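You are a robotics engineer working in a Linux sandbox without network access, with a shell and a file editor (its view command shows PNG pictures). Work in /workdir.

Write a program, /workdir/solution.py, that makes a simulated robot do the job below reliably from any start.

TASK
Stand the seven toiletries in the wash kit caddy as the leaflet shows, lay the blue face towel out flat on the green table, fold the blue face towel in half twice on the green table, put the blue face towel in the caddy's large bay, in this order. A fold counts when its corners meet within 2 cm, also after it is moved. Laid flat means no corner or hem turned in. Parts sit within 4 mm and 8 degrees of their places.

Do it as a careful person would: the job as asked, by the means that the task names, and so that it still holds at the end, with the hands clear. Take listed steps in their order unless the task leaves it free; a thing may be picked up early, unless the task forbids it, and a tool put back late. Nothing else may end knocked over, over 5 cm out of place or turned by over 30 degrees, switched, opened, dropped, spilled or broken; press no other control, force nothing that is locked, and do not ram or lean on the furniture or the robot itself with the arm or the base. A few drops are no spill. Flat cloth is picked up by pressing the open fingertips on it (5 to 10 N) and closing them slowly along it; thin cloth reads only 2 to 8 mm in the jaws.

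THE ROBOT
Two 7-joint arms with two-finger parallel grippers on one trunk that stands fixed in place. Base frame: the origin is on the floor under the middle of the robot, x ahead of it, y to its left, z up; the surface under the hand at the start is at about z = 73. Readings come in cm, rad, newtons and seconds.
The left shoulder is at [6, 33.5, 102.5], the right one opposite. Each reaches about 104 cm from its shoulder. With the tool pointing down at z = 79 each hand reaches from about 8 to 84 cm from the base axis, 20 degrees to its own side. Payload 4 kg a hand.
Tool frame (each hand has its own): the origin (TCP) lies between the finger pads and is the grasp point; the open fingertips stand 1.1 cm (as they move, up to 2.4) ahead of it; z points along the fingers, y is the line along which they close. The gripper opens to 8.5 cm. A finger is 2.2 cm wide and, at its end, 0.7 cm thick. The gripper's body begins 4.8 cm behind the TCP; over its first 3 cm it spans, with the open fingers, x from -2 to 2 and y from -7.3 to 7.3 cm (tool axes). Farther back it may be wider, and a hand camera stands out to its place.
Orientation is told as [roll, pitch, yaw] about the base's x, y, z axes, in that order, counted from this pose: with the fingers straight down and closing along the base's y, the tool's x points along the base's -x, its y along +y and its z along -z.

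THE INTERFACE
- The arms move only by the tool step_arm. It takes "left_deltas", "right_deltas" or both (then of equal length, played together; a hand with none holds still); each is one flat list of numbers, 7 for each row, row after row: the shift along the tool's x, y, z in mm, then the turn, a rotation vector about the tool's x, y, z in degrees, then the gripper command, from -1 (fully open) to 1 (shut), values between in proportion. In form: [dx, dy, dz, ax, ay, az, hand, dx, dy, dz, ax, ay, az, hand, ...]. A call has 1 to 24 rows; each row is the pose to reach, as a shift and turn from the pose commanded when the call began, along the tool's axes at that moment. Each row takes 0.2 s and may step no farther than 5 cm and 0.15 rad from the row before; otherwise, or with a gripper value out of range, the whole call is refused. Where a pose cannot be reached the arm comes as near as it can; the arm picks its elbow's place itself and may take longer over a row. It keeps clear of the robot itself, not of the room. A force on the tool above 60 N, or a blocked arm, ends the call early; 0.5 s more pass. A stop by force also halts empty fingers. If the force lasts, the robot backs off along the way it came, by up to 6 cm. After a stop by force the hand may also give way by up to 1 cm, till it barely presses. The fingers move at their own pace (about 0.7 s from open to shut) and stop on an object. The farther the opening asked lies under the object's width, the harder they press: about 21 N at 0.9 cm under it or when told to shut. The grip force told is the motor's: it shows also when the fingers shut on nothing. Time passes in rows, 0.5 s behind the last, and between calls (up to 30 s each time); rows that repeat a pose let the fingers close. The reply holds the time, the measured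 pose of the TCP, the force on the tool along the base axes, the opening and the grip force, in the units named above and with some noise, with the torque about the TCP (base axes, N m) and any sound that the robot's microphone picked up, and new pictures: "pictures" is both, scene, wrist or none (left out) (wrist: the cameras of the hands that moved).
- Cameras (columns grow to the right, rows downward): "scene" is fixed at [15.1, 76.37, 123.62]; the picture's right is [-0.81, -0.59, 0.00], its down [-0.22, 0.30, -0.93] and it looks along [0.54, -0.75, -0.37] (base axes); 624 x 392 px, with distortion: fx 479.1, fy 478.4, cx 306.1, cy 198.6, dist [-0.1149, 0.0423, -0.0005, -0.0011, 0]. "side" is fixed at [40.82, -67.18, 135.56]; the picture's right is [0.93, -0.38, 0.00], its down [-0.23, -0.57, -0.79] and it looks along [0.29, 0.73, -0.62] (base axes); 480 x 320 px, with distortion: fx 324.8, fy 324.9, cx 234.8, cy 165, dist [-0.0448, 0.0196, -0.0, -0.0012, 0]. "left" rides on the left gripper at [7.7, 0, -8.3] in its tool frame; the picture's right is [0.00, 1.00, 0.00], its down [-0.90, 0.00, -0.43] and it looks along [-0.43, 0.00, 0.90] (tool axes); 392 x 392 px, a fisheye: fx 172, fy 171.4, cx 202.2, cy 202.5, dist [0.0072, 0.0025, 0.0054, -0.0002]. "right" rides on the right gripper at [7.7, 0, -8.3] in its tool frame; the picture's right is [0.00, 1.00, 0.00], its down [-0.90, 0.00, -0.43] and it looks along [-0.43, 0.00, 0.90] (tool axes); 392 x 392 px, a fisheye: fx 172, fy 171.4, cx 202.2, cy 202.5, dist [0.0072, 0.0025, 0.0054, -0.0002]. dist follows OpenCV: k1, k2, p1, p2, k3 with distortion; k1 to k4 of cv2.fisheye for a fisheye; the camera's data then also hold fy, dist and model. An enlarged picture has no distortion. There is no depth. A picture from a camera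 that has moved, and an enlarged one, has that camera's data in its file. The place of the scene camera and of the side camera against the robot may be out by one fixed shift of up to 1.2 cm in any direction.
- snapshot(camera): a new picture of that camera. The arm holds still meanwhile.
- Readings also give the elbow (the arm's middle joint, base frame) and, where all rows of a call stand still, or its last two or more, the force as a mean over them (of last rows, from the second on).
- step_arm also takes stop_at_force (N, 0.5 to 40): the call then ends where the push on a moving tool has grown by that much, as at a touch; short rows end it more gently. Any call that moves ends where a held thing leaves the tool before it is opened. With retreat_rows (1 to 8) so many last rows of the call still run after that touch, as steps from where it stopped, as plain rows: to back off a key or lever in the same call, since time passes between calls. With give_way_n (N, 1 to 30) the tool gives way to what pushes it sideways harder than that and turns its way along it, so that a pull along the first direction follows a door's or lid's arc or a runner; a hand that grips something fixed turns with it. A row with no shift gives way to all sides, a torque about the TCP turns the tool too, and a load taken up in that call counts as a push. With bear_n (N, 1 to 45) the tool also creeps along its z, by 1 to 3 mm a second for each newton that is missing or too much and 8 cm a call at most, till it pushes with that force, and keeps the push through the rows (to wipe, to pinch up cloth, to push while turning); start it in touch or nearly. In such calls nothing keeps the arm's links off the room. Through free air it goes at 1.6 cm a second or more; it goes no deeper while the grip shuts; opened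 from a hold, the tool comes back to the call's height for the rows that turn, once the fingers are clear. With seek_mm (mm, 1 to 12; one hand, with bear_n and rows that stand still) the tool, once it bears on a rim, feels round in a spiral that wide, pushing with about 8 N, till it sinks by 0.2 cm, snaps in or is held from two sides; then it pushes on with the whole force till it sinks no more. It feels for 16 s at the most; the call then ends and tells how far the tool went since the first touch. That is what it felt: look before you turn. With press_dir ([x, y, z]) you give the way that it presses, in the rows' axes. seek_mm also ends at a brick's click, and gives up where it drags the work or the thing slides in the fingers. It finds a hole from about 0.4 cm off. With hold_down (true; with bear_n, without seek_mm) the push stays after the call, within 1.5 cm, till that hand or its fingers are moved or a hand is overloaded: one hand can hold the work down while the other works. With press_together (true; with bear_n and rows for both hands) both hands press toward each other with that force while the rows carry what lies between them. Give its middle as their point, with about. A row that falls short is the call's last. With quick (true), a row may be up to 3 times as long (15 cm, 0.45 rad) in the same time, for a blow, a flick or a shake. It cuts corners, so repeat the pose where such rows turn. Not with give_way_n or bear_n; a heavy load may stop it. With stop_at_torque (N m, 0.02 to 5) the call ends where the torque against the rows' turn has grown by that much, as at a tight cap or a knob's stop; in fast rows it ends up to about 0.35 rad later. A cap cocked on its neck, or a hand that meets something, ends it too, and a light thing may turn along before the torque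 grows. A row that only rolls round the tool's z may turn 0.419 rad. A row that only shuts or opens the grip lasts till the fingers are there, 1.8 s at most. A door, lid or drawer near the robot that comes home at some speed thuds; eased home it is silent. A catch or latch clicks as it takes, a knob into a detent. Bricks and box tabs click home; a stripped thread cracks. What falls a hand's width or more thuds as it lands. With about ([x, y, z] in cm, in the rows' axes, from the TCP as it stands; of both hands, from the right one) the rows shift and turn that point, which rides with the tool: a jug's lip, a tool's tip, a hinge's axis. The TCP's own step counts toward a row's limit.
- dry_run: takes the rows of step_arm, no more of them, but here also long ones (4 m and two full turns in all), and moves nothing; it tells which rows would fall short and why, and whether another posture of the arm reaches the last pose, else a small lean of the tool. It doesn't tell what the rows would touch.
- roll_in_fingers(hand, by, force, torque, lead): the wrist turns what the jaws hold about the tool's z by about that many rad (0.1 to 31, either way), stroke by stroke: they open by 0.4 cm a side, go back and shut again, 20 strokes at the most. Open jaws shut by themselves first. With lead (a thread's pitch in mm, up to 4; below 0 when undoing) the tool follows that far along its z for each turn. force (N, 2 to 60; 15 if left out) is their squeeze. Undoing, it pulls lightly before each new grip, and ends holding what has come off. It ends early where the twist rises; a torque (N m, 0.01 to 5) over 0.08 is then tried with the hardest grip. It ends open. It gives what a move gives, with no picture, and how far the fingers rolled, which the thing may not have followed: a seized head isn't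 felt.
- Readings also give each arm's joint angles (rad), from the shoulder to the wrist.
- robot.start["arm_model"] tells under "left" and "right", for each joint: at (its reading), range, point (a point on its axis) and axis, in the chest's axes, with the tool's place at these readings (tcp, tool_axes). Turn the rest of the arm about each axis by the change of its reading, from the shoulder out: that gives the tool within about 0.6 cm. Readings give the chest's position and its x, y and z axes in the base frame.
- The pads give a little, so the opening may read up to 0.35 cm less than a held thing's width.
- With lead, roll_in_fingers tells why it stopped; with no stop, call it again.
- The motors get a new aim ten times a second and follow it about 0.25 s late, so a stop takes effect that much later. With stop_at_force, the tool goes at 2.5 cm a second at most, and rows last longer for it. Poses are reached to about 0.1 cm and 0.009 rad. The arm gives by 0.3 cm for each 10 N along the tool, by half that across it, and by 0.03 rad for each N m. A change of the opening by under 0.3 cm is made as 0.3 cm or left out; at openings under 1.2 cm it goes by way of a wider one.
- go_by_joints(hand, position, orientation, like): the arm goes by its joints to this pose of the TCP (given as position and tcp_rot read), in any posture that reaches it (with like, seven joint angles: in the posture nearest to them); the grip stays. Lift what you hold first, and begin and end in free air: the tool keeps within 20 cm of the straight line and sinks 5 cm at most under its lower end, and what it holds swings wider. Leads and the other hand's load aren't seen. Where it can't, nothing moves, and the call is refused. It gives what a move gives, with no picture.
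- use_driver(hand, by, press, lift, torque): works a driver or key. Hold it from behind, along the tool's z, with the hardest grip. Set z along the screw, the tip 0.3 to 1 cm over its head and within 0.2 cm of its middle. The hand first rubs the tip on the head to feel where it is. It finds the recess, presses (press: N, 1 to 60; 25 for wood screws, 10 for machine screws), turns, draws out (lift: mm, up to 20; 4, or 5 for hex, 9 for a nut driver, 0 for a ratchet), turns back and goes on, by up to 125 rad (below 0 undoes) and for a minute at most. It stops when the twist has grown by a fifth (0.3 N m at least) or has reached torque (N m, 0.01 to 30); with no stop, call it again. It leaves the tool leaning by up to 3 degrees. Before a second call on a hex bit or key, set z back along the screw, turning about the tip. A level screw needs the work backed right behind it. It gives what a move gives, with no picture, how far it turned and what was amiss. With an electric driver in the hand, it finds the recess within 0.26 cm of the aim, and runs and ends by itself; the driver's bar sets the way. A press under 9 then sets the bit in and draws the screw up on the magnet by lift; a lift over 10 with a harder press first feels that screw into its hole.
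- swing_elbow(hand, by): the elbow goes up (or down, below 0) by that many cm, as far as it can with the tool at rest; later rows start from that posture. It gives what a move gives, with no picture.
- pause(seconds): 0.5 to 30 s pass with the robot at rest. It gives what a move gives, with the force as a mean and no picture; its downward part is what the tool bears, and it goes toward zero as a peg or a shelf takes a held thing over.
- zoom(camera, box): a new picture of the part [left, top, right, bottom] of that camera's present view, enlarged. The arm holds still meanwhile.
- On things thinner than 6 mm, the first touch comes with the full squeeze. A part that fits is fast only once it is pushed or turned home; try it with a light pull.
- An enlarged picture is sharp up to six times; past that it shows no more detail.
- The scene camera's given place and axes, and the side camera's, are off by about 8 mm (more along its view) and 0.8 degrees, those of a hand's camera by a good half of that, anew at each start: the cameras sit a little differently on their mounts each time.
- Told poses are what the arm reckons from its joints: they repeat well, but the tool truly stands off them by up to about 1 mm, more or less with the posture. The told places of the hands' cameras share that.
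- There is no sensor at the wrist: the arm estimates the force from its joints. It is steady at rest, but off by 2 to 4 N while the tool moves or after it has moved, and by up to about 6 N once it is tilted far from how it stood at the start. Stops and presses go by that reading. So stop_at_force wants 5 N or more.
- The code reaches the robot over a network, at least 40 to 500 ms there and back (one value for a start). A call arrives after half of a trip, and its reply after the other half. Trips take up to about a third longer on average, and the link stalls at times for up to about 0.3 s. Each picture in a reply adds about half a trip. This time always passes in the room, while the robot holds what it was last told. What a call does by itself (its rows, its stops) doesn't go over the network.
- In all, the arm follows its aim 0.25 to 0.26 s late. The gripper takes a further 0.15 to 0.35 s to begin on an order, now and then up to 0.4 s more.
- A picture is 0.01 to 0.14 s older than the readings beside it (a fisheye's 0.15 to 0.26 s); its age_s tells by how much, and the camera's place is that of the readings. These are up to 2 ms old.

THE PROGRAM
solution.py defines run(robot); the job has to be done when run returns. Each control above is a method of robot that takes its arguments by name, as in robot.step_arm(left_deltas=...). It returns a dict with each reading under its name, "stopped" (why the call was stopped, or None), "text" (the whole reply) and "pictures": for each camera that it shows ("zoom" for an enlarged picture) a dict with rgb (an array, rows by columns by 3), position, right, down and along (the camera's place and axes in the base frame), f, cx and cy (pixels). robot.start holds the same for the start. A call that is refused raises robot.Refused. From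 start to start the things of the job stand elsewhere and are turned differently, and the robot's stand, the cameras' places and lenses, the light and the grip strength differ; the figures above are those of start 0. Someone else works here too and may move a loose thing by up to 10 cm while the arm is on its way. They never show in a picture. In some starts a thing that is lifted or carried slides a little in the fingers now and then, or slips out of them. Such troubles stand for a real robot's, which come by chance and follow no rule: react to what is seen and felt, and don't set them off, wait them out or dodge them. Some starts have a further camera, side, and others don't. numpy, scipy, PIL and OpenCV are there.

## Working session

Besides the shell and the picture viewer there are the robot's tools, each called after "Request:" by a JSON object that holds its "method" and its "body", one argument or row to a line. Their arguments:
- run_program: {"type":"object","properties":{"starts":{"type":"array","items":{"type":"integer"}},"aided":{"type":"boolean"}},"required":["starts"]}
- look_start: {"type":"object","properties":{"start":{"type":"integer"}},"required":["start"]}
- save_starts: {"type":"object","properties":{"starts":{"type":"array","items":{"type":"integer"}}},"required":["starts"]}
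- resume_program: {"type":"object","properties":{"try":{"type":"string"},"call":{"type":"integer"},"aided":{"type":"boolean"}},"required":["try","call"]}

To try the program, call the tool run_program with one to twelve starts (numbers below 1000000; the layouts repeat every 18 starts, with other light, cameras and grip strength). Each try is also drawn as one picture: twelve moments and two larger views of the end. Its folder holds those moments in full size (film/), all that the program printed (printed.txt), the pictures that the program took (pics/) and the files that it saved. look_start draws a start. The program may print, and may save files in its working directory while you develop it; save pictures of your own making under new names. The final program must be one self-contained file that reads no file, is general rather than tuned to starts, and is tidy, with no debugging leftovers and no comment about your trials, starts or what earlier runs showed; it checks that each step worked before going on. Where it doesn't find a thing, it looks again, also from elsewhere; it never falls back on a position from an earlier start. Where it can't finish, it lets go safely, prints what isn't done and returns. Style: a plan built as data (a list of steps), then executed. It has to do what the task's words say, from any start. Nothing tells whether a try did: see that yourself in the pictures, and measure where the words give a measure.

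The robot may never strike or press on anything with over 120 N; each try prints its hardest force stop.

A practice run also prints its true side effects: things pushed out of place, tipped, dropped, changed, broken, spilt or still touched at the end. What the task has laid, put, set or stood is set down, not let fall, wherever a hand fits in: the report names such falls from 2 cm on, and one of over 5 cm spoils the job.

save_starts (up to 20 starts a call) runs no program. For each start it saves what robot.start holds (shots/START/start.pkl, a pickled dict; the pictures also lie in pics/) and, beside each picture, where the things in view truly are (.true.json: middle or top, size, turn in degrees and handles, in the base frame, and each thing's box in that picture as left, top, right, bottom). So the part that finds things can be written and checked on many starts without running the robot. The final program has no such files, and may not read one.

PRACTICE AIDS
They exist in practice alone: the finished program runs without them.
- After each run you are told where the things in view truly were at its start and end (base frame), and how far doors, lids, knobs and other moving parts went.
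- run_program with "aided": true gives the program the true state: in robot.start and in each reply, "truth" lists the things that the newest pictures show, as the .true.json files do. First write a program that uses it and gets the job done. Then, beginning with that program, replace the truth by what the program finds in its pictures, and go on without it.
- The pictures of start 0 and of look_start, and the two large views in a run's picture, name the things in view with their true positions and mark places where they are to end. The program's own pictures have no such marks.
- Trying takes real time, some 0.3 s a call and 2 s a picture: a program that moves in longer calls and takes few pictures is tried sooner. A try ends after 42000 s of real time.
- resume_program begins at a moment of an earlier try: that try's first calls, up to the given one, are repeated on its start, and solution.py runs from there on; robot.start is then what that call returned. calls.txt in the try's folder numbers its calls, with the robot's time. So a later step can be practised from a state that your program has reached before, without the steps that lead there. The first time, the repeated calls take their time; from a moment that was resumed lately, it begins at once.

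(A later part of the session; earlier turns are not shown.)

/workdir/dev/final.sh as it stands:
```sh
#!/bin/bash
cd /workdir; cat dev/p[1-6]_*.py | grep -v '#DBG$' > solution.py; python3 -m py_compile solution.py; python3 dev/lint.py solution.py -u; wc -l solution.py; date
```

```bash
cd /workdir && dev/final.sh && cmp solution.py dev/final_023.py && echo same; cat dev/p5_towel.py
```

```text
unused local index follow
unused local corners rectangle
unused local beside __init__
undefined self in top
unused local colour standing_scores
unused local common standing_scores
unused local edge edge_merit
unused local points edge_merit
unused local deck calibrate
unused local nearest carry
unused local gain push_clear
unused local spot stand_in_bay
unused local own_yaw plan_grip
unused local way __init__
unused local arms take_up
unused local arms let_go
unused local legs lay_out
unused local inward fold_away
unused local yaws fold_away
unused local middle ends
unused local arms let_go_safely
2149 solution.py
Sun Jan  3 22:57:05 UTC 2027
same


# ---------------------------------------------------------------- seeing the towel

TOWEL = 28.5
LAYER = 0.5


def largest(mask):
    """The largest patch of a mask, with its holes filled."""
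    labels, count = ndimage.label(mask)
    if count == 0:
        return mask
    return ndimage.binary_fill_holes(labels == np.argmax(np.bincount(labels[mask])))


def blue_in(job, hand, view, chart, z):
    """Where on a chart a view shows the towel's blue, with its stripes bridged; and where it shows anything."""
    blue, seen = chart.paint(view, z, job.palettes[hand].match(view, "towel"))
    blue = (chart.blurred(blue, 0.1) > 0.5) & seen & ~view.hides(job.others(), chart.at(z))
    return largest(chart.grown(chart.grown(blue, 0.8), -0.8)), seen


def cloth_in(job, hand, view, chart, z):
    """The same with its white hem: all that lies next to the blue and is not green."""
    blue, seen = blue_in(job, hand, view, chart, z)
    around = chart.grown(blue, 5.0) & ~chart.grown(blue, 1.5) & seen
    if not around.any():
        return blue, seen
    colours = chart.blurred(chart.paint(view, z)[0], 0.07)
    colours = colours * TABLE_GREEN / np.median(colours[around], 0)
    hem = (colours @ [0.35, -1.0, 0.65] > -0.028 * colours.sum(2)) & chart.grown(blue, 1.1)
    return largest(chart.grown(chart.grown(hem | blue, -0.15), 0.15)), seen


class Shape:
    """The towel's outline from above. Its corners: near left, near right, far right, far left."""

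    def __init__(self, chart, mask):
        self.chart, self.mask, self.confirmed = chart, mask, False
        self.area = mask.sum() * chart.cell ** 2
        if self.area < 60:
            raise Trouble("the towel was not found")
        self.middle = chart.xy[mask].mean(0)
        cells = max(cv2.findContours(np.uint8(mask), cv2.RETR_EXTERNAL, cv2.CHAIN_APPROX_NONE)[0], key=len)[:, 0]
        points = ndimage.gaussian_filter1d(chart.xy[cells[:, 1], cells[:, 0]], 1.0, axis=0, mode="wrap")
        way = np.r_[0, np.cumsum(np.linalg.norm(np.diff(points, axis=0), axis=1))]
        self.points = np.column_stack([np.interp(np.arange(0, way[-1], 0.1), way, values) for values in points.T])
        angle = wrapped(np.radians(cv2.minAreaRect(np.float32(self.points))[2]), np.pi / 2)
        outward = heading(angle + np.pi * np.array([0.75, -0.75, -0.25, 0.25])).T
        self.corners = self.points[(self.points @ outward.T).argmax(0)] + 0.15 * outward
        self.sides = np.linalg.norm(self.corners - np.roll(self.corners, -1, 0), axis=1)
        self.left = unit(self.corners[3] - self.corners[2])
        self.far = -left_of(self.left)

    def is_rectangle(self, depth, width, within):
        """Whether it is a full rectangle of about this size."""
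        diagonals = np.linalg.norm(self.corners[:2] - self.corners[2:], axis=1)
        misses = np.r_[self.sides - [width, depth, width, depth], (diagonals - np.hypot(depth, width)) / 1.3]
        log('rectangle',misses,round(self.area/(depth*width),3))  #DBG
        return np.abs(misses).max() < within and abs(self.area - depth * width) < 0.7 * within * (depth + width)

    def outermost(self, index, points=None):
        """One corner, as far out as any layer reaches toward the two sides that meet there."""
        points = self.points if points is None else points
        ways = np.array([self.far, self.left]) * [[1 if index > 1 else -1], [1 if index in (0, 3) else -1]]
        near = points[np.linalg.norm(points - self.corners[index], axis=1) < 3.2]
        return (near @ ways.T).max(0) @ ways if len(near) else self.corners[index]

    def tips(self):
        """The outline's pointed places, each with how much it looks like a corner of the cloth."""
        def bend(steps):
            back, on = (np.roll(self.points, k, 0) - self.points for k in (steps, -steps))
            return np.pi - np.abs(wrapped(np.arctan2(*on.T) - np.arctan2(*back.T)))

        convex = self.chart.value(self.chart.blurred(self.mask, 0.5), self.points) < 0.45
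        pointed = np.minimum((bend(6) + bend(11)) / 2, 1.45) * convex + 0.05 * bend(8)
        found = (pointed == ndimage.maximum_filter1d(pointed, 21, mode="wrap")) & (pointed > 0.4)
        return list(zip(np.flatnonzero(found), pointed[found]))

    def hem_ends(self, table_top, far_hem_bonus):
        """The two tips that seem most to be the ends of one hem: for each hand, a tip and the way into it."""
        cloth, pairs = self.chart.xy[self.mask][::25], []
        for (first, first_merit), (second, second_merit) in itertools.combinations(self.tips(), 2):
            ends = sorted((first, second), key=lambda index: -self.points[index, 1])
            left, right = self.points[ends]
            length, slant = np.linalg.norm(left - right), abs(angle_of(left - right) - np.pi / 2)
            way_round = 0.1 * abs(wrapped(second - first, len(self.points)))
            nearer = ((cloth - right) @ left_of(left - right) > 0).mean()
            cramped = np.maximum(2.6 - table_top.room_at(self.points[ends]), 0).sum()
            if 16 < length < TOWEL + 2 and slant < 1.1:
                pairs.append((1.5 * (first_merit + second_merit) + 0.15 * length - 3.5 * max(slant - 0.4, 0)
                              - 0.1 * max(way_round - TOWEL - 2, 0) - 3 * max(min(nearer, 1 - nearer), 0.25)
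                              - 1.5 * cramped + far_hem_bonus * nearer, ends))
        log('pairs',[(round(m,2),self.points[e].ravel()) for m,e in sorted(pairs)[::-1][:3]])  #DBG
        if not pairs:
            raise Trouble("no two corners of the towel were found")
        return {hand: (self.points[index], unit(np.take(self.points, [index - 12, index + 12], 0, mode="wrap").mean(0)
                                                - self.points[index]))
                for hand, index in zip(HANDS, max(pairs)[1])}


def watch_from(job, hand, middle):
    """A view of the towel from a hand's own side."""
    return job.view_from([middle[0] + 2, middle[1] + 17 * SIDE[hand], TABLE + 31], np.pi * SIDE[hand],
                         block([*middle, TABLE + 1], [18, 18, 1]), hand)


def see_towel(job, middle):
    """Measures the towel's outline as what both hands' cameras agree on."""
    before = job.towel
    for _ in range(2):
        chart = Chart(middle - 24, middle + 24, 0.08)
        views = {hand: watch_from(job, hand, middle) for hand in HANDS}
        masks, seen = zip(*(cloth_in(job, hand, view, chart, TABLE + 0.3) for hand, view in views.items()))
        job.towel = Shape(chart, largest(np.any(masks, 0) & np.all(np.array(masks) | ~np.array(seen), 0)))
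        towel_log(job)  #DBG
        if np.abs(job.towel.points - middle).max() < 20.0:
            break
        middle = job.towel.middle
    job.towel.confirmed = before is not None and np.abs(job.towel.corners - before.corners).max() < 0.4


def corner_below(job, hand, index):
    """Measures a corner of the outline anew, from the hand that holds cloth near it."""
    corner = job.towel.outermost(index)
    chart = Chart(corner - 6, corner + 6, 0.06)
    view = job.body.look(hand, block([*corner, TABLE], [6, 6, 0]))
    cloth, seen = cloth_in(job, hand, view, chart, TABLE + 0.4)
    found = job.towel.outermost(index, chart.xy[cloth & seen])
    corner_log(index, found, corner)  #DBG
    return found if np.linalg.norm(found - corner) < 2.7 else corner


class TableTop:
    """The free part of the green table, and the middle of the place with most room for the spread towel."""

    def __init__(self, chart, free):
        self.chart = chart
        self.room = chart.cell * (ndimage.distance_transform_edt(free) - ndimage.distance_transform_edt(~free))
        all_round = ndimage.minimum_filter(self.room, round(TOWEL / chart.cell) | 1, mode="nearest")
        corners = block(np.zeros(3), np.full(3, TOWEL / 2))[::2, :2]
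        lacks = [*(weight * (3.0 - chart.value(all_round, chart.xy + shift))
                   for weight, shift in ((1.0, (0.0, 0.0)), (1.0, (-4.0, 0.0)), (2.0, (0.0, -3.8)))),
                 *((6.2 if corner[0] < 0 else 4.2) - self.room_at(chart.xy + corner) for corner in corners),
                 0.25 * (chart.xy[..., 0] - 58), 0.25 * (chart.xy[..., 1] - 13)]
        cost = (np.maximum(lacks, 0) ** 2).sum(0) + chart.xy @ [0.05, 0.1]
        self.work_place = next(chart.peaks(-cost, 1, 1.0))[0]

    def room_at(self, xy):
        """How far places are from the nearest thing or edge."""
        return self.chart.value(self.room, xy)


def find_towel(job):
    """Finds the towel and, the first time, the free part of the table round it."""
    job.park("left")
    x, y = job.caddy.place[:2]
    for place in ((x - 8, y + 30), (x - 4, y + 42), (x - 14, y + 14)):
        chart = Chart((22, y + 4), (98, y + 68), 0.25)
        view = job.view_from([min(place[0], 54), place[1], TABLE + 42], -1.57, block([*place, TABLE], [42, 36, 0]))
        cloth, _ = cloth_in(job, "right", view, chart, TABLE)
        if cloth.sum() * chart.cell ** 2 > 100:
            green, seen = chart.paint(view, TABLE, job.palettes["right"].match(view, "table"))
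            free = (chart.blurred(green, 0.5) > 0.3) & seen | chart.grown(cloth, 2.5)
            job.table_top = job.table_top or TableTop(chart, chart.grown(chart.grown(free, 0.6), -0.6))
            log('work place',job.table_top.work_place)  #DBG
            return see_towel(job, chart.xy[cloth].mean(0))
    raise Trouble("the towel was not found")


# ---------------------------------------------------------------- handling the towel

def towel_pose(job, hand, xy, z, yaw, lean=(0.0, 0.0)):
    """The pose that puts the shut fingertips at a place, within reach."""
    arm = job.body.arms[hand]
    leaned = arm.in_reach(tips_at(make_pose(xy, z, yaw, lean)))
    return tips_at(make_pose(xy, z, yaw, leaned[3:5]))


class Pinch:
    """A grip on the towel's edge: one finger comes down on the table, the other on the cloth."""

    def __init__(self, job, hand, xy, inward, yaw, opening, thickness, lean):
        self.hand, self.xy, self.inward, self.opening, self.lean = hand, xy, inward, opening, lean
        tips = make_pose(xy, TABLE, yaw, lean_toward(inward, lean))
        tips[3:5] = job.body.arms[hand].in_reach(tips_at(raised(tips, 1.5), opening), level=True)[3:5]
        tilt = np.abs(axes_of(tips)[2])
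        height = 1.1 * tilt[0] + max((opening / 2 + 0.7) * tilt[1], thickness - opening / 2 * tilt[1])
        self.pose = tips_at(raised(tips, height), opening)

    def still_there(self, job):
        """Whether the towel lies under the hovering hand as it was measured."""
        chart = Chart(self.xy - 5, self.xy + 5, 0.1)
        view = job.body.look(self.hand, block([*self.xy, TABLE], [5, 5, 0]))
        blue, seen = blue_in(job, self.hand, view, chart, TABLE + 0.4)
        expected = job.towel.chart.value(job.towel.mask, chart.xy) > 0.5
        log('hover',self.hand,(blue == expected)[seen].mean(),seen.mean())  #DBG
        return (blue == expected)[seen].mean() > 0.7

    def rolling_shut(self, pose, thickness):
        """Rows that keep one fingertip still on the cloth while the other slides up to it on the table."""
        def half_way(opening, lean):
            return opening / 2 * np.append(self.inward * np.cos(lean), np.sin(lean))

        inner, rows = tips_of(pose, self.opening)[:3] + half_way(self.opening, self.lean), []
        for opening in np.arange(self.opening - 0.35, thickness + 1.19, -0.35):
            lean = np.arcsin(thickness / (opening + 0.7))
            tips = inner - half_way(opening, lean)
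            leaned = make_pose(tips, tips[2], pose[5], self.pose[3:5] + lean_toward(self.inward, lean - self.lean))
            rows.append(np.append(tips_at(leaned, opening), opening))
        return rows + 2 * rows[-1:]


def press_on(job, pinches):
    """Presses the open fingertips down."""
    body, arms = job.body, job.body.arms
    for each in pinches:
        job.go(each.hand, raised(each.pose, 9.0), each.pose[5], each.opening)
        each.pose[5] = arms[each.hand].unwound(each.pose)[5]
    if not job.towel.confirmed and not all(each.still_there(job) for each in pinches):
        raise Trouble("the towel has moved")
    body.move({each.hand: raised(each.pose, 3.0) for each in pinches}, step=2.0)
    body.follow({each.hand: raised(each.pose, 0.2) for each in pinches}, step=0.5, stop_at_force=12)
    if max(arms[each.hand].pose[2] - each.pose[2] for each in pinches) > 2.5:
        raise Trouble("something is in the way of the fingers")
    body.follow({each.hand: arms[each.hand].pose for each in pinches}, rows=3, bear_n=7)


def take_up(job, hands):
    """Eases the shut fingers off the table; tells where their tips are."""
    arms = job.body.arms
    job.body.follow({hand: raised(arms[hand].pose, 0.9) for hand in hands}, rows=2)
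    log('GRIPS',[arms[hand].opening for hand in hands])  #DBG
    holds_cloth(job, hands)
    return {hand: tips_of(arms[hand].pose)[:2] for hand in hands}


def pinch(job, pinches, shift):
    """Closes the pressed fingertips slowly along the cloth, while the hands move in by `shift`."""
    press_on(job, pinches)
    job.body.follow({each.hand: shifted(job.body.arms[each.hand].pose, shift * each.inward) for each in pinches},
                    0.0, rows=8, bear_n=7)
    return take_up(job, [each.hand for each in pinches])


def holds_cloth(job, hands):
    if min(job.body.arms[hand].opening for hand in hands) < 0.1:
        raise Trouble("the towel is not in the fingers")


def lead(job, legs, step=2.2):
    """Moves hands that hold the towel."""
    job.body.move(legs, step=step, within=1.5)
    holds_cloth(job, legs)


def let_go(job, outward, opening, sweep=0.0):
    """Opens each hand by its outer finger, strokes the pinched end flat with the inner one, and rises."""
    body, arms = job.body, job.body.arms
    body.follow({hand: shifted(arms[hand].pose, way * (opening - arms[hand].opening) / 2)
                 for hand, way in outward.items()}, opening, rows=3)
    if sweep:
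        body.follow({hand: shifted(arms[hand].pose, way * sweep) for hand, way in outward.items()}, step=0.6)
    body.move({hand: arms[hand].in_reach(raised(arms[hand].pose, 7.0)) for hand in outward}, step=1.5, within=2.0)


def arc(job, hand, start, end, yaw):
    """Poses that take the fingertips over in an arch, from one place to just short of another."""
    shares = np.linspace(0, 1, 17)[1:-1]
    points = start + np.outer(shares, end - start) + np.outer(11.0 * np.sin(np.pi * shares) ** 0.9, UP)
    return [towel_pose(job, hand, point, point[2], yaw) for point in points]


def lay_out(job):
    """Lifts the towel by the ends of one hem and draws it out over the table, that hem first."""
    towel = job.towel
    far_hem_bonus, pinches = 0.7 if towel.area < 0.8 * TOWEL ** 2 else -0.5 * job.last_way, []
    ends = towel.hem_ends(job.table_top, far_hem_bonus)
    true_ends({h: e[0] for h, e in ends.items()})  #DBG
    along = unit(ends["left"][0] - ends["right"][0])
    way = job.last_way = np.sign((towel.middle - ends["right"][0]) @ left_of(along))
    spread = way < 0
    for hand, (tip, into) in ends.items():
        turn, straight = -SIDE[hand] * way, angle_of(-SIDE[hand] * along)
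        hem = heading(straight + np.clip(wrapped(angle_of(into) - turn * np.pi / 4 - straight), -0.45, 0.45))
        side, yaw = turn * left_of(hem), angle_of(-SIDE[hand] * hem) - np.pi / 2 + np.pi * SIDE[hand]
        if spread:
            yaw += np.pi / 2 * SIDE[hand]
            pinches.append(Pinch(job, hand, tip + 1.8 * hem + 1.2 * side, side, yaw, 4.2, LAYER, 0.05))
        else:
            depth = 1.6 + 0.3 * (job.tries[lay_out] % 3)
            pinches.append(Pinch(job, hand, tip + depth * (hem + side), hem, yaw, 5.0, LAYER, 0.1))
    held = pinch(job, pinches, 1.7 if spread else 1.0)
    x, y = job.table_top.work_place

    def both(ahead, z, span):
        return {hand: towel_pose(job, hand, (x + way * ahead, y + SIDE[hand] * span / 2), TABLE + z,
                                 np.pi * SIDE[hand] * (1.5 if spread else 1.0),
                                 lean_toward(heading(0.0), 0.0 if spread else 0.15 * way)) for hand in HANDS}

    lead(job, {hand: raised(job.body.arms[hand].pose, 8.0) for hand in HANDS})
    lead(job, both(-13, 31, max(np.linalg.norm(held["left"] - held["right"]), 19.0)), step=1.6)
    taut = job.body.follow(both(-14.6, 31, TOWEL - (3.5 if spread else 5.5)), step=0.5, stop_at_force=14)
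    job.body.rest(1.0)
    span = job.left.pose[1] - job.right.pose[1] - (0.6 if taut else 0.0)
    log('span',span,taut)  #DBG
    last = 10.0 if spread else 11.4
    legs = [both(ahead, z, span) for ahead, z in ((-14.6, 28), (-7.6, 21), (6.4, 7), (last - 1.5, 2), (last, 0.8))]
    lead(job, {hand: [poses[hand] for poses in legs] for hand in HANDS})
    if spread:
        let_go(job, dict.fromkeys(HANDS, way * heading(0.0)), 2.2, 2.0)
    else:
        for hand in sorted(HANDS, key=lambda hand: -job.body.arms[hand].opening):
            let_go(job, {hand: heading(SIDE[hand] * np.pi / 2)}, 3.5, 3.0)
    see_towel(job, job.table_top.work_place)


def is_flat(job):
    """Whether the towel shows its full square, clear of the caddy; drawn out only once, it has to beyond doubt."""
    return (job.towel.is_rectangle(28.6, 28.9, 1.25 if job.tries[lay_out] else 0.75)
            and not job.caddy.covers(job.towel.points, 3.0).any())


def is_halved(job):
    return job.towel.is_rectangle(14.6, 29.0, 1.9)


def is_quartered(job):
    return job.towel.is_rectangle(14.7, 14.1, 2.2)


def fold_away(job):
    """Both hands lay the near corners on the far ones, a little to the right, where the second fold evens it out."""
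    towel = job.towel
    along = unit(towel.corners[0] - towel.corners[1])
    inward = -left_of(along)
    yaws = {hand: angle_of(inward) + 1.5 * np.pi * SIDE[hand] for hand in HANDS}
    held = pinch(job, [Pinch(job, hand, corner + 1.2 * inward - 1.8 * SIDE[hand] * along, inward,
                             yaws[hand], 4.2, LAYER, 0.05) for hand, corner in zip(HANDS, towel.corners)], 1.7)
    span = np.linalg.norm(held["left"] - held["right"])

    def ends(far_left, far_right):
        left = unit(far_left - far_right)
        middle = (far_left + far_right) / 2 + 2.8 * left_of(left) - 0.6 * left
        return {hand: np.append(middle + SIDE[hand] * span / 2 * left, TABLE + 1.3) for hand in HANDS}

    lead(job, {hand: arc(job, hand, np.append(held[hand], TABLE + 0.4), end - np.append(towel.far, 0), yaws[hand])
               for hand, end in ends(towel.corners[3], towel.corners[2]).items()}, step=4.5)
    lead(job, {hand: towel_pose(job, hand, end, end[2], yaws[hand])
               for hand, end in ends(corner_below(job, "left", 3), corner_below(job, "right", 2)).items()}, step=0.8)
    towel_log(job,'hang')  #DBG
    let_go(job, dict.fromkeys(HANDS, towel.far), 2.5, 2.0)
    see_towel(job, towel.middle + 5 * towel.far)


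def fold_across(job):
    """The left hand lays the left end of the folded towel on its right end."""
    towel = job.towel
    yaw, back = angle_of(towel.far) + np.pi, 6.5
    down_left, down_right = (unit(towel.corners[near] - towel.corners[far]) for near, far in ((0, 3), (1, 2)))
    job.rise("right", TABLE + 20)
    job.go("right", shifted(job.right.pose, [-6.0, -20.0]))
    held = pinch(job, [Pinch(job, "left", towel.outermost(3) + back * down_left - 1.7 * towel.left, -towel.left,
                             yaw, 4.6, 2.2 * LAYER, 0.17)], 1.6)["left"]
    offset = (back - 0.4) * down_right + 4.0 * towel.left
    lead(job, {"left": arc(job, "left", np.append(held, TABLE + 0.5),
                           np.append(towel.outermost(2) + offset + towel.left, TABLE + 2.5), yaw)}, step=4.5)
    lead(job, {"left": towel_pose(job, "left", corner_below(job, "left", 2) + offset, TABLE + 2.5, yaw)}, step=0.8)
    towel_log(job,'hang')  #DBG
    let_go(job, {"left": -towel.left}, 2.8, 3.5)
    see_towel(job, towel.middle - 7 * towel.left)


def put_in_bay(job):
    """The right hand takes all layers by their open edge and lays the towel in the large bay, its fold first."""
    towel, caddy, arm = job.towel, job.caddy, job.right
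    if any(caddy.in_bay(hull).any() for hull in job.others()):
        raise Trouble("the large bay is not free")
    job.park("left")
    refind_caddy(job)
    towel.confirmed = False
    back, opening = 5.0, 6.0
    edge = towel.outermost(2) + back * unit(towel.corners[1] - towel.corners[2])
    grip = Pinch(job, "right", edge + (opening / 2 - 0.5) * towel.left, towel.left, angle_of(towel.far) - np.pi,
                 opening, 3.8 * LAYER, 1.5 / (opening + 0.7))
    if room_for([grip.pose], gripper_parts(opening)[:1], [caddy.hull()]) < 0.2:
        raise Trouble("the towel lies too near the caddy")
    press_on(job, [grip])
    job.body.play({"right": grip.rolling_shut(arm.pose, 3 * LAYER)}, bear_n=7)
    job.body.follow({"right": shifted(arm.pose, 0.3 * towel.left)}, 0.0, rows=4)
    held = take_up(job, ["right"])["right"]
    if not 1.1 < arm.opening < 1.9:
        raise Trouble("the fingers do not hold just the towel's four layers")
    lead(job, {"right": [towel_pose(job, "right", held + aside * towel.left, TABLE + z, arm.pose[5],
                                    lean_toward(towel.left, lean))
                         for aside, z, lean in ((1, 5, 0.4), (3, 9, 0.3), (3, 15.5, 0.2))]}, step=1.8)
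    towel_log(job,'hang')  #DBG
    ahead, left = BAY_MIDDLE[0] + 7.4 - back, left_of(heading(caddy.place[2]))
    end = (held - edge) @ towel.left - 7.0
    lead(job, {"right": [towel_pose(job, "right", caddy.at((ahead, aside)), FLOOR + z, caddy.place[2] - np.pi,
                                    lean_toward(left, lean))
                         for aside, z, lean in ((6.0, 15.1, 0.2), (6.0, 11, 0.2), (2.9, 8, 0.3),
                                                (end + 1.2, 4.8, 0.4), (end, 2.0, 0.4))]}, step=1.5)
    towel_log(job,'hang')  #DBG
    job.body.move({"right": towel_pose(job, "right", caddy.at((ahead, end - 1.2)), FLOOR + 2.9, arm.pose[5])}, 4.0,
                  step=0.5, rows=5)
    towel_log(job,'hang')  #DBG
    let_go(job, {"right": -left}, 4.0, 2.5)


def lies_in_bay(job):
    """Whether the towel lies folded between the bay's walls."""
    middle = job.caddy.at(BAY_MIDDLE)
    chart = Chart(middle[:2] - 14, middle[:2] + 14, 0.08)
    view = job.view_from(middle + 27 * UP, -np.pi, block(middle, [12, 12, 0]))
    towel_log(job,'bay')  #DBG
    shape = Shape(chart, blue_in(job, "right", view, chart, FLOOR + 3 * LAYER)[0])
    return shape.is_rectangle(13.4, 14.0, 2.4) and job.caddy.in_bay(shape.points, 0.3).all()
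```

```bash
cd /workdir && cat dev/p6_plan.py; cat dev/dbg.py; cat dev/m023.py; tail -c 1500 runs/024_start327/printed.txt
```

```text
# ---------------------------------------------------------------- the plan

def always(job):
    return True


Step = namedtuple("Step", "name action worked can_begin tries vital", defaults=(always, always, 3, True))


def make_plan(job):
    """The steps in their order. After one that is not vital has failed, the rest is still worth doing.

    The toiletries come up twice: one that was hemmed in gets its second chance once the others are stowed.
    """
    return [Step("find the caddy", find_caddy),
            Step("match the hands' cameras", match_cameras, vital=False),
            *(Step(f"stand the {thing.name} in the caddy", partial(stand_in_caddy, thing), partial(is_stowed, thing),
                   tries=4, vital=False) for thing in 2 * job.toiletries),
            Step("find the towel", find_towel),
            Step("lay the towel out flat", lay_out, is_flat, tries=8),
            Step("fold the towel in half", fold_away, is_halved, is_flat, 4),
            Step("fold the towel in half again", fold_across, is_quartered, is_halved, 4),
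            Step("put the towel in the large bay", put_in_bay, lies_in_bay, is_quartered, 4)]


def let_go_safely(job):
    """Sets down whatever the hands hold, and lifts them clear."""
    body, arms = job.body, job.body.arms
    with suppress(Trouble):
        if job.hold is not None:
            job.hold.put_aside()
    pinching = [hand for hand in HANDS if arms[hand].asked < 1.0 and job.towel is not None]
    with suppress(Trouble):
        if pinching:
            body.follow({hand: raised(arms[hand].pose, min(0.0, RIM + 4.5 - arms[hand].pose[2])) for hand in pinching},
                        step=2.0)
            let_go(job, dict.fromkeys(pinching, np.zeros(2)), 4.0)
    for hand in HANDS:
        with suppress(Trouble):
            job.rise(hand, TABLE + 20)


def attempt(job, step):
    """Tries a step once and checks it; tells whether it worked."""
    try:
        step.action(job)
        if step.worked(job):
            return True
        print(f"{step.name}: the check failed")
    except Trouble as trouble:
        print(f"{step.name}: {trouble}")
        let_go_safely(job)
        with suppress(Trouble):
            if job.towel is not None:
                find_towel(job)
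    job.tries[step.action] += 1
    return False


def execute(job, plan):
    """Works through the plan, going back where a step's starting state is lost; returns the steps not done."""
    index, skipped = 0, {}
    while index < len(plan):
        step = plan[index]
        if job.tries[step.action] >= step.tries:
            if step.vital:
                break
            skipped[step.name] = step
            index += 1
        elif not step.can_begin(job):
            index -= 1
        elif attempt(job, step):
            skipped.pop(step.name, None)
            index += 1
    return [*skipped.values(), *plan[index:]]


def run(robot):
    job = Job(robot)
    not_done = execute(job, make_plan(job))
    let_go_safely(job)
    for step in not_done:
        print("not done:", step.name)
    if not not_done:
        print("all steps are done")


# ================= development wrapper =================
import builtins as _b, pickle as _pk, time as _tm, traceback as _tb, sys as _sys, os as _os
np.set_printoptions(precision=2, suppress=True, linewidth=220)
_LOG = open('log.txt', 'w'); TRUTH = {}; _PICS = []; _T0 = _tm.time(); _ST = {'t': 0, 'n': 0}
def log(*a): _b.print(*a, file=_LOG, flush=True)
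def _stack():
    return '<'.join(f.name for f in _tb.extract_stack()[::-1] if f.filename.endswith('solution.py') and f.name not in ('<genexpr>','look','view_from','stand_in_caddy','_stack','call','play','follow','move','run','_run','_wrapped','<lambda>'))[:60]
class _Proxy:
    def __init__(s, r):
        s._r = r; s.Refused = r.Refused; s.start = dict(r.start); s._note(r.start, 'start')
        if 'arm_model' not in s.start: log('no arm model in start')
    def _note(s, r, name):
        for t in r.get('truth') or []: TRUTH[t['name']] = t
        if 't' in r: _ST['t'] = r['t']
        if 'left_position' in r: _ST['read'] = {k: v for k, v in r.items() if k.startswith(('left_', 'right_'))}
        for c, p in (r.get('pictures') or {}).items():
            q = dict(p); q['rgb'] = cv2.imencode('.png', p['rgb'][..., ::-1])[1].tobytes()
            with open('pics.pkl', 'ab') as f: _pk.dump(dict(n=_ST['n'], t=_ST['t'], cam=_ST.get('cam', c) if c == 'zoom' else c, kind=c, by=_stack(), pic=q, truth=dict(TRUTH), read=_ST.get('read'), err={k: v.copy() for k, v in _ST.get('err', {}).items()}), f)
    def __getattr__(s, name):
        def call(**k):
            _ST['n'] += 1; _ST['cam'] = k.get('camera')
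            try: r = getattr(s._r, name)(**k)
            except s._r.Refused as e:
                _ST['n'] -= 1; log(f'  REFUSED {name} {_stack()}: {e}'); raise
            s._note(r, name); o = ''
            hs = [h for h in HANDS if h + '_deltas' in k or k.get('hand') == h]
            for h in hs:
                if h + '_position' in r: o += f" {h[0].upper()}{np.array(r[h+'_position'])}{np.degrees(r[h+'_tcp_rot']).round().astype(int)} F{np.round(r[h+'_contact_force']).astype(int)} w{r[h+'_grip_width']} g{r[h+'_grip_force']:.0f} q{np.round(r[h+'_joint angles'],1)}"
            if name != 'pause': log(f"#{_ST['n']} {_ST['t']:.0f}s {name[:4]} {_stack()}{o}" + (f" STOP {r['stopped'][:90]}" if r.get('stopped') else '') + ''.join(f' SOUND {v}' for kk, v in r.items() if 'sound' in kk or 'heard' in kk))
            return r
        return call
_init = Body.__init__
def _binit(s, r): _init(s, r); _ST['err'] = s.camera_error
Body.__init__ = _binit
def print(*a):
    log('PRINT', *a)
    if 'done' in a[0]: _b.print(*a)
_run = run
def run(robot):
    try: _run(_Proxy(robot))
    except Exception: log(_tb.format_exc()); _b.print("X")
    log('wall', round(_tm.time() - _T0), 'sim', _ST['t'], 'cpu', round(_tm.process_time()))
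import re as _re
_m = _re.search(r'start(\d+)', _os.getcwd() + ' '.join(_sys.argv)); _K = int(_m[1]) if _m else _os.getpid()
log('cwd', _os.getcwd(), _K)
def V(name, default):
    v = globals().get('VARIANTS', {}).get(name)
    if v is None: return default
    x = v[0][(_K // v[1]) % len(v[0])]; log('VARIANT', name, x); return x
def _C():
    t = TRUTH.get('blue face towel'); return None if t is None else np.array(t['own_corners'])
def towel_log(job, tag=None):
    if tag == 'hang':
        job.body.robot.snapshot(camera='scene')
    c = _C()
    if c is None: return
    t = TRUTH['blue face towel']
    log('TOWEL', tag or '', _stack().split('<')[1 if tag else 2][:11], 'c2', c[2], 'd0', c[0]-c[2], 'd1', c[1]-c[2], 'd3', c[3]-c[2], 'top', t['top_z'], 'open', t['lies_open'], 'quad', (np.array(t['corners'])-c[2])[:,:2].ravel(), 'hands', *(np.array(_ST['read'][h+'_position'])-c[2] for h in HANDS), '|')
    if not tag: log('SEEN', (job.towel.corners - c[2, :2]).ravel(), 'sides', job.towel.sides, 'area', round(job.towel.area))
    if tag == 'bay': log('BAYPOS', job.caddy.own(c).ravel() - np.tile(BAY_MIDDLE, 4))
def true_ends(ends):
    c = _C()
    if c is None: return ends
    e = {h: np.linalg.norm(c[:, :2] - p, axis=1) for h, p in ends.items()}
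    log('ENDS', {h: (int(v.argmin()), round(float(v.min()), 2)) for h, v in e.items()})
    if globals().get('FALLBACK') and (max(v.min() for v in e.values()) > 1.5 or (e['left'].argmin() - e['right'].argmin()) % 2 == 0):
        log('FALLBACK'); return {'right': c[2, :2], 'left': c[3, :2]}
    return ends
def corner_log(i, found, old):
    c = _C()
    if c is not None: log('CORNER', i, 'moved', found - old, 'err', found - c[i, :2], found - c[3 - i, :2])
def lying_log(thing):
    t = TRUTH.get(thing.name)
    if t: log('LYING', thing.name, 'err', thing.middle() - t['centre'], 'at', np.array(t['centre']), 'yaw', round(np.degrees(angle_of(thing.axes[:, 2]))), {k: v for k, v in t.items() if k in ('yaw', 'tilt')})
if 'drop_now' not in globals():
    def drop_now(hold): pass
from m022 import report
D={
312:((63.3,-32,-90),[(56.4,-25.4),(56.4,-30.0),(56.4,-34.4),(56.4,-38.7),(51.2,-26.3),(51.2,-32.5),(51.1,-38.1)],(-90,-90,-90),[[74.7,-39.5,75.0],[74.5,-39.3,74.5],[74.1,-39.9,73.7],[74.1,-39.5,76.2]]),
313:((53.3,-22,-90),[(46.5,-15.4),(46.4,-20.0),(46.5,-24.4),(46.4,-28.8),(41.2,-16.3),(41.1,-22.7),(41.1,-28.0)],(90,90,90),[[64.1,-28.9,74.6],[62.5,-29.3,73.7],[64.2,-28.0,73.7],[63.4,-28.9,75.9]]),
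314:((59,-26.5,-93),[(52.5,-19.5),(52.2,-24.1),(52.0,-28.5),(51.7,-33.0),(47.1,-20.2),(46.9,-26.4),(46.6,-31.8)],(87,-93,87),[[69.7,-35.0,74.4],[69.8,-34.2,74.1],[69.8,-33.5,73.7],[69.8,-33.8,75.5]]),
315:((59,-15.4,-87),[(51.7,-9.2),(52.0,-13.7),(52.2,-18.1),(52.3,-22.6),(46.6,-10.5),(46.9,-16.7),(47.2,-22.0)],(-87,-87,93),[[70.2,-22.6,74.7],[70.0,-22.5,74.1],[70.0,-22.0,73.7],[70.0,-21.2,75.8]]),
316:((53.5,-16.2,-90),[(46.7,-9.6),(46.6,-14.0),(46.7,-18.5),(46.6,-23.0),(41.5,-10.5),(41.3,-16.8),(41.3,-22.2)],(-90,89,-90),[[64.6,-23.8,74.8],[64.1,-24.2,74.1],[64.2,-23.5,73.7],[64.2,-22.8,75.6]]),
317:((61.2,-27.8,-91),[(54.4,-21.0),(54.3,-25.5),(54.2,-30.0),(54.1,-34.4),(49.1,-21.9),(49.1,-28.1),(49.0,-33.5)],(-91,-91,89),[[71.8,-35.0,74.8],[70.7,-35.8,73.9],[71.5,-34.8,73.7],[70.7,-34.4,75.8]]),
318:((70.8,-20.6,-95),[(64.5,-13.5),(64.0,-18.0),(63.7,-22.4),(63.3,-26.9),(59.2,-13.9),(58.7,-20.2),(58.2,-25.5)],(85,-95,85),[[81.1,-28.5,74.8],[80.5,-29.0,74.0],[80.8,-28.0,73.7],[80.7,-27.9,75.8]]),
319:((58.3,-17,-90),[(51.4,-10.4),(51.4,-14.8),(51.5,-19.3),(51.5,-23.9),(46.1,-11.4),(46.2,-17.7),(46.2,-23.1)],(-90,-90,90),[[69.5,-24.9,74.7],[69.6,-24.7,74.1],[69.6,-24.1,73.7],[69.3,-23.5,75.8]]),
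320:((62.3,-31.4,-84),[(54.9,-25.5),(55.3,-30.0),(55.7,-34.5),(56.2,-38.9),(49.7,-27.1),(50.5,-33.3),(50.9,-38.7)],(96,-84,-84),[[73.9,-37.7,74.6],[73.6,-37.9,73.9],[73.6,-36.9,73.7],[72.7,-37.3,75.7]]),
321:((63.6,-19.8,-90),[(56.7,-13.3),(56.7,-17.8),(56.8,-22.2),(56.8,-26.6),(51.4,-14.2),(51.5,-20.5),(51.5,-25.9)],(-90,91,91),[[75.2,-27.5,74.6],[74.3,-27.5,73.8],[74.4,-26.4,73.7],[75.5,-26.6,75.9]]),
322:((63.7,-26,-89),[(56.7,-19.5),(56.8,-24.0),(56.9,-28.5),(57.0,-32.9),(51.5,-20.5),(51.7,-26.8),(51.7,-32.1)],(91,91,91),[[75.4,-33.3,74.8],[74.6,-34.3,74.2],[74.7,-33.7,73.7],[75.1,-32.3,76.1]]),
323:((63.8,-21.5,-90),[(56.9,-15.0),(56.9,-19.5),(56.9,-23.9),(57.0,-28.4),(51.6,-16.0),(51.7,-22.2),(51.7,-27.6)],(-90,-90,-90),[[74.9,-29.4,74.7],[74.5,-30.0,74.0],[74.9,-29.1,73.7],[74.8,-28.6,75.7]]),
}
report(D)
all steps are done
```

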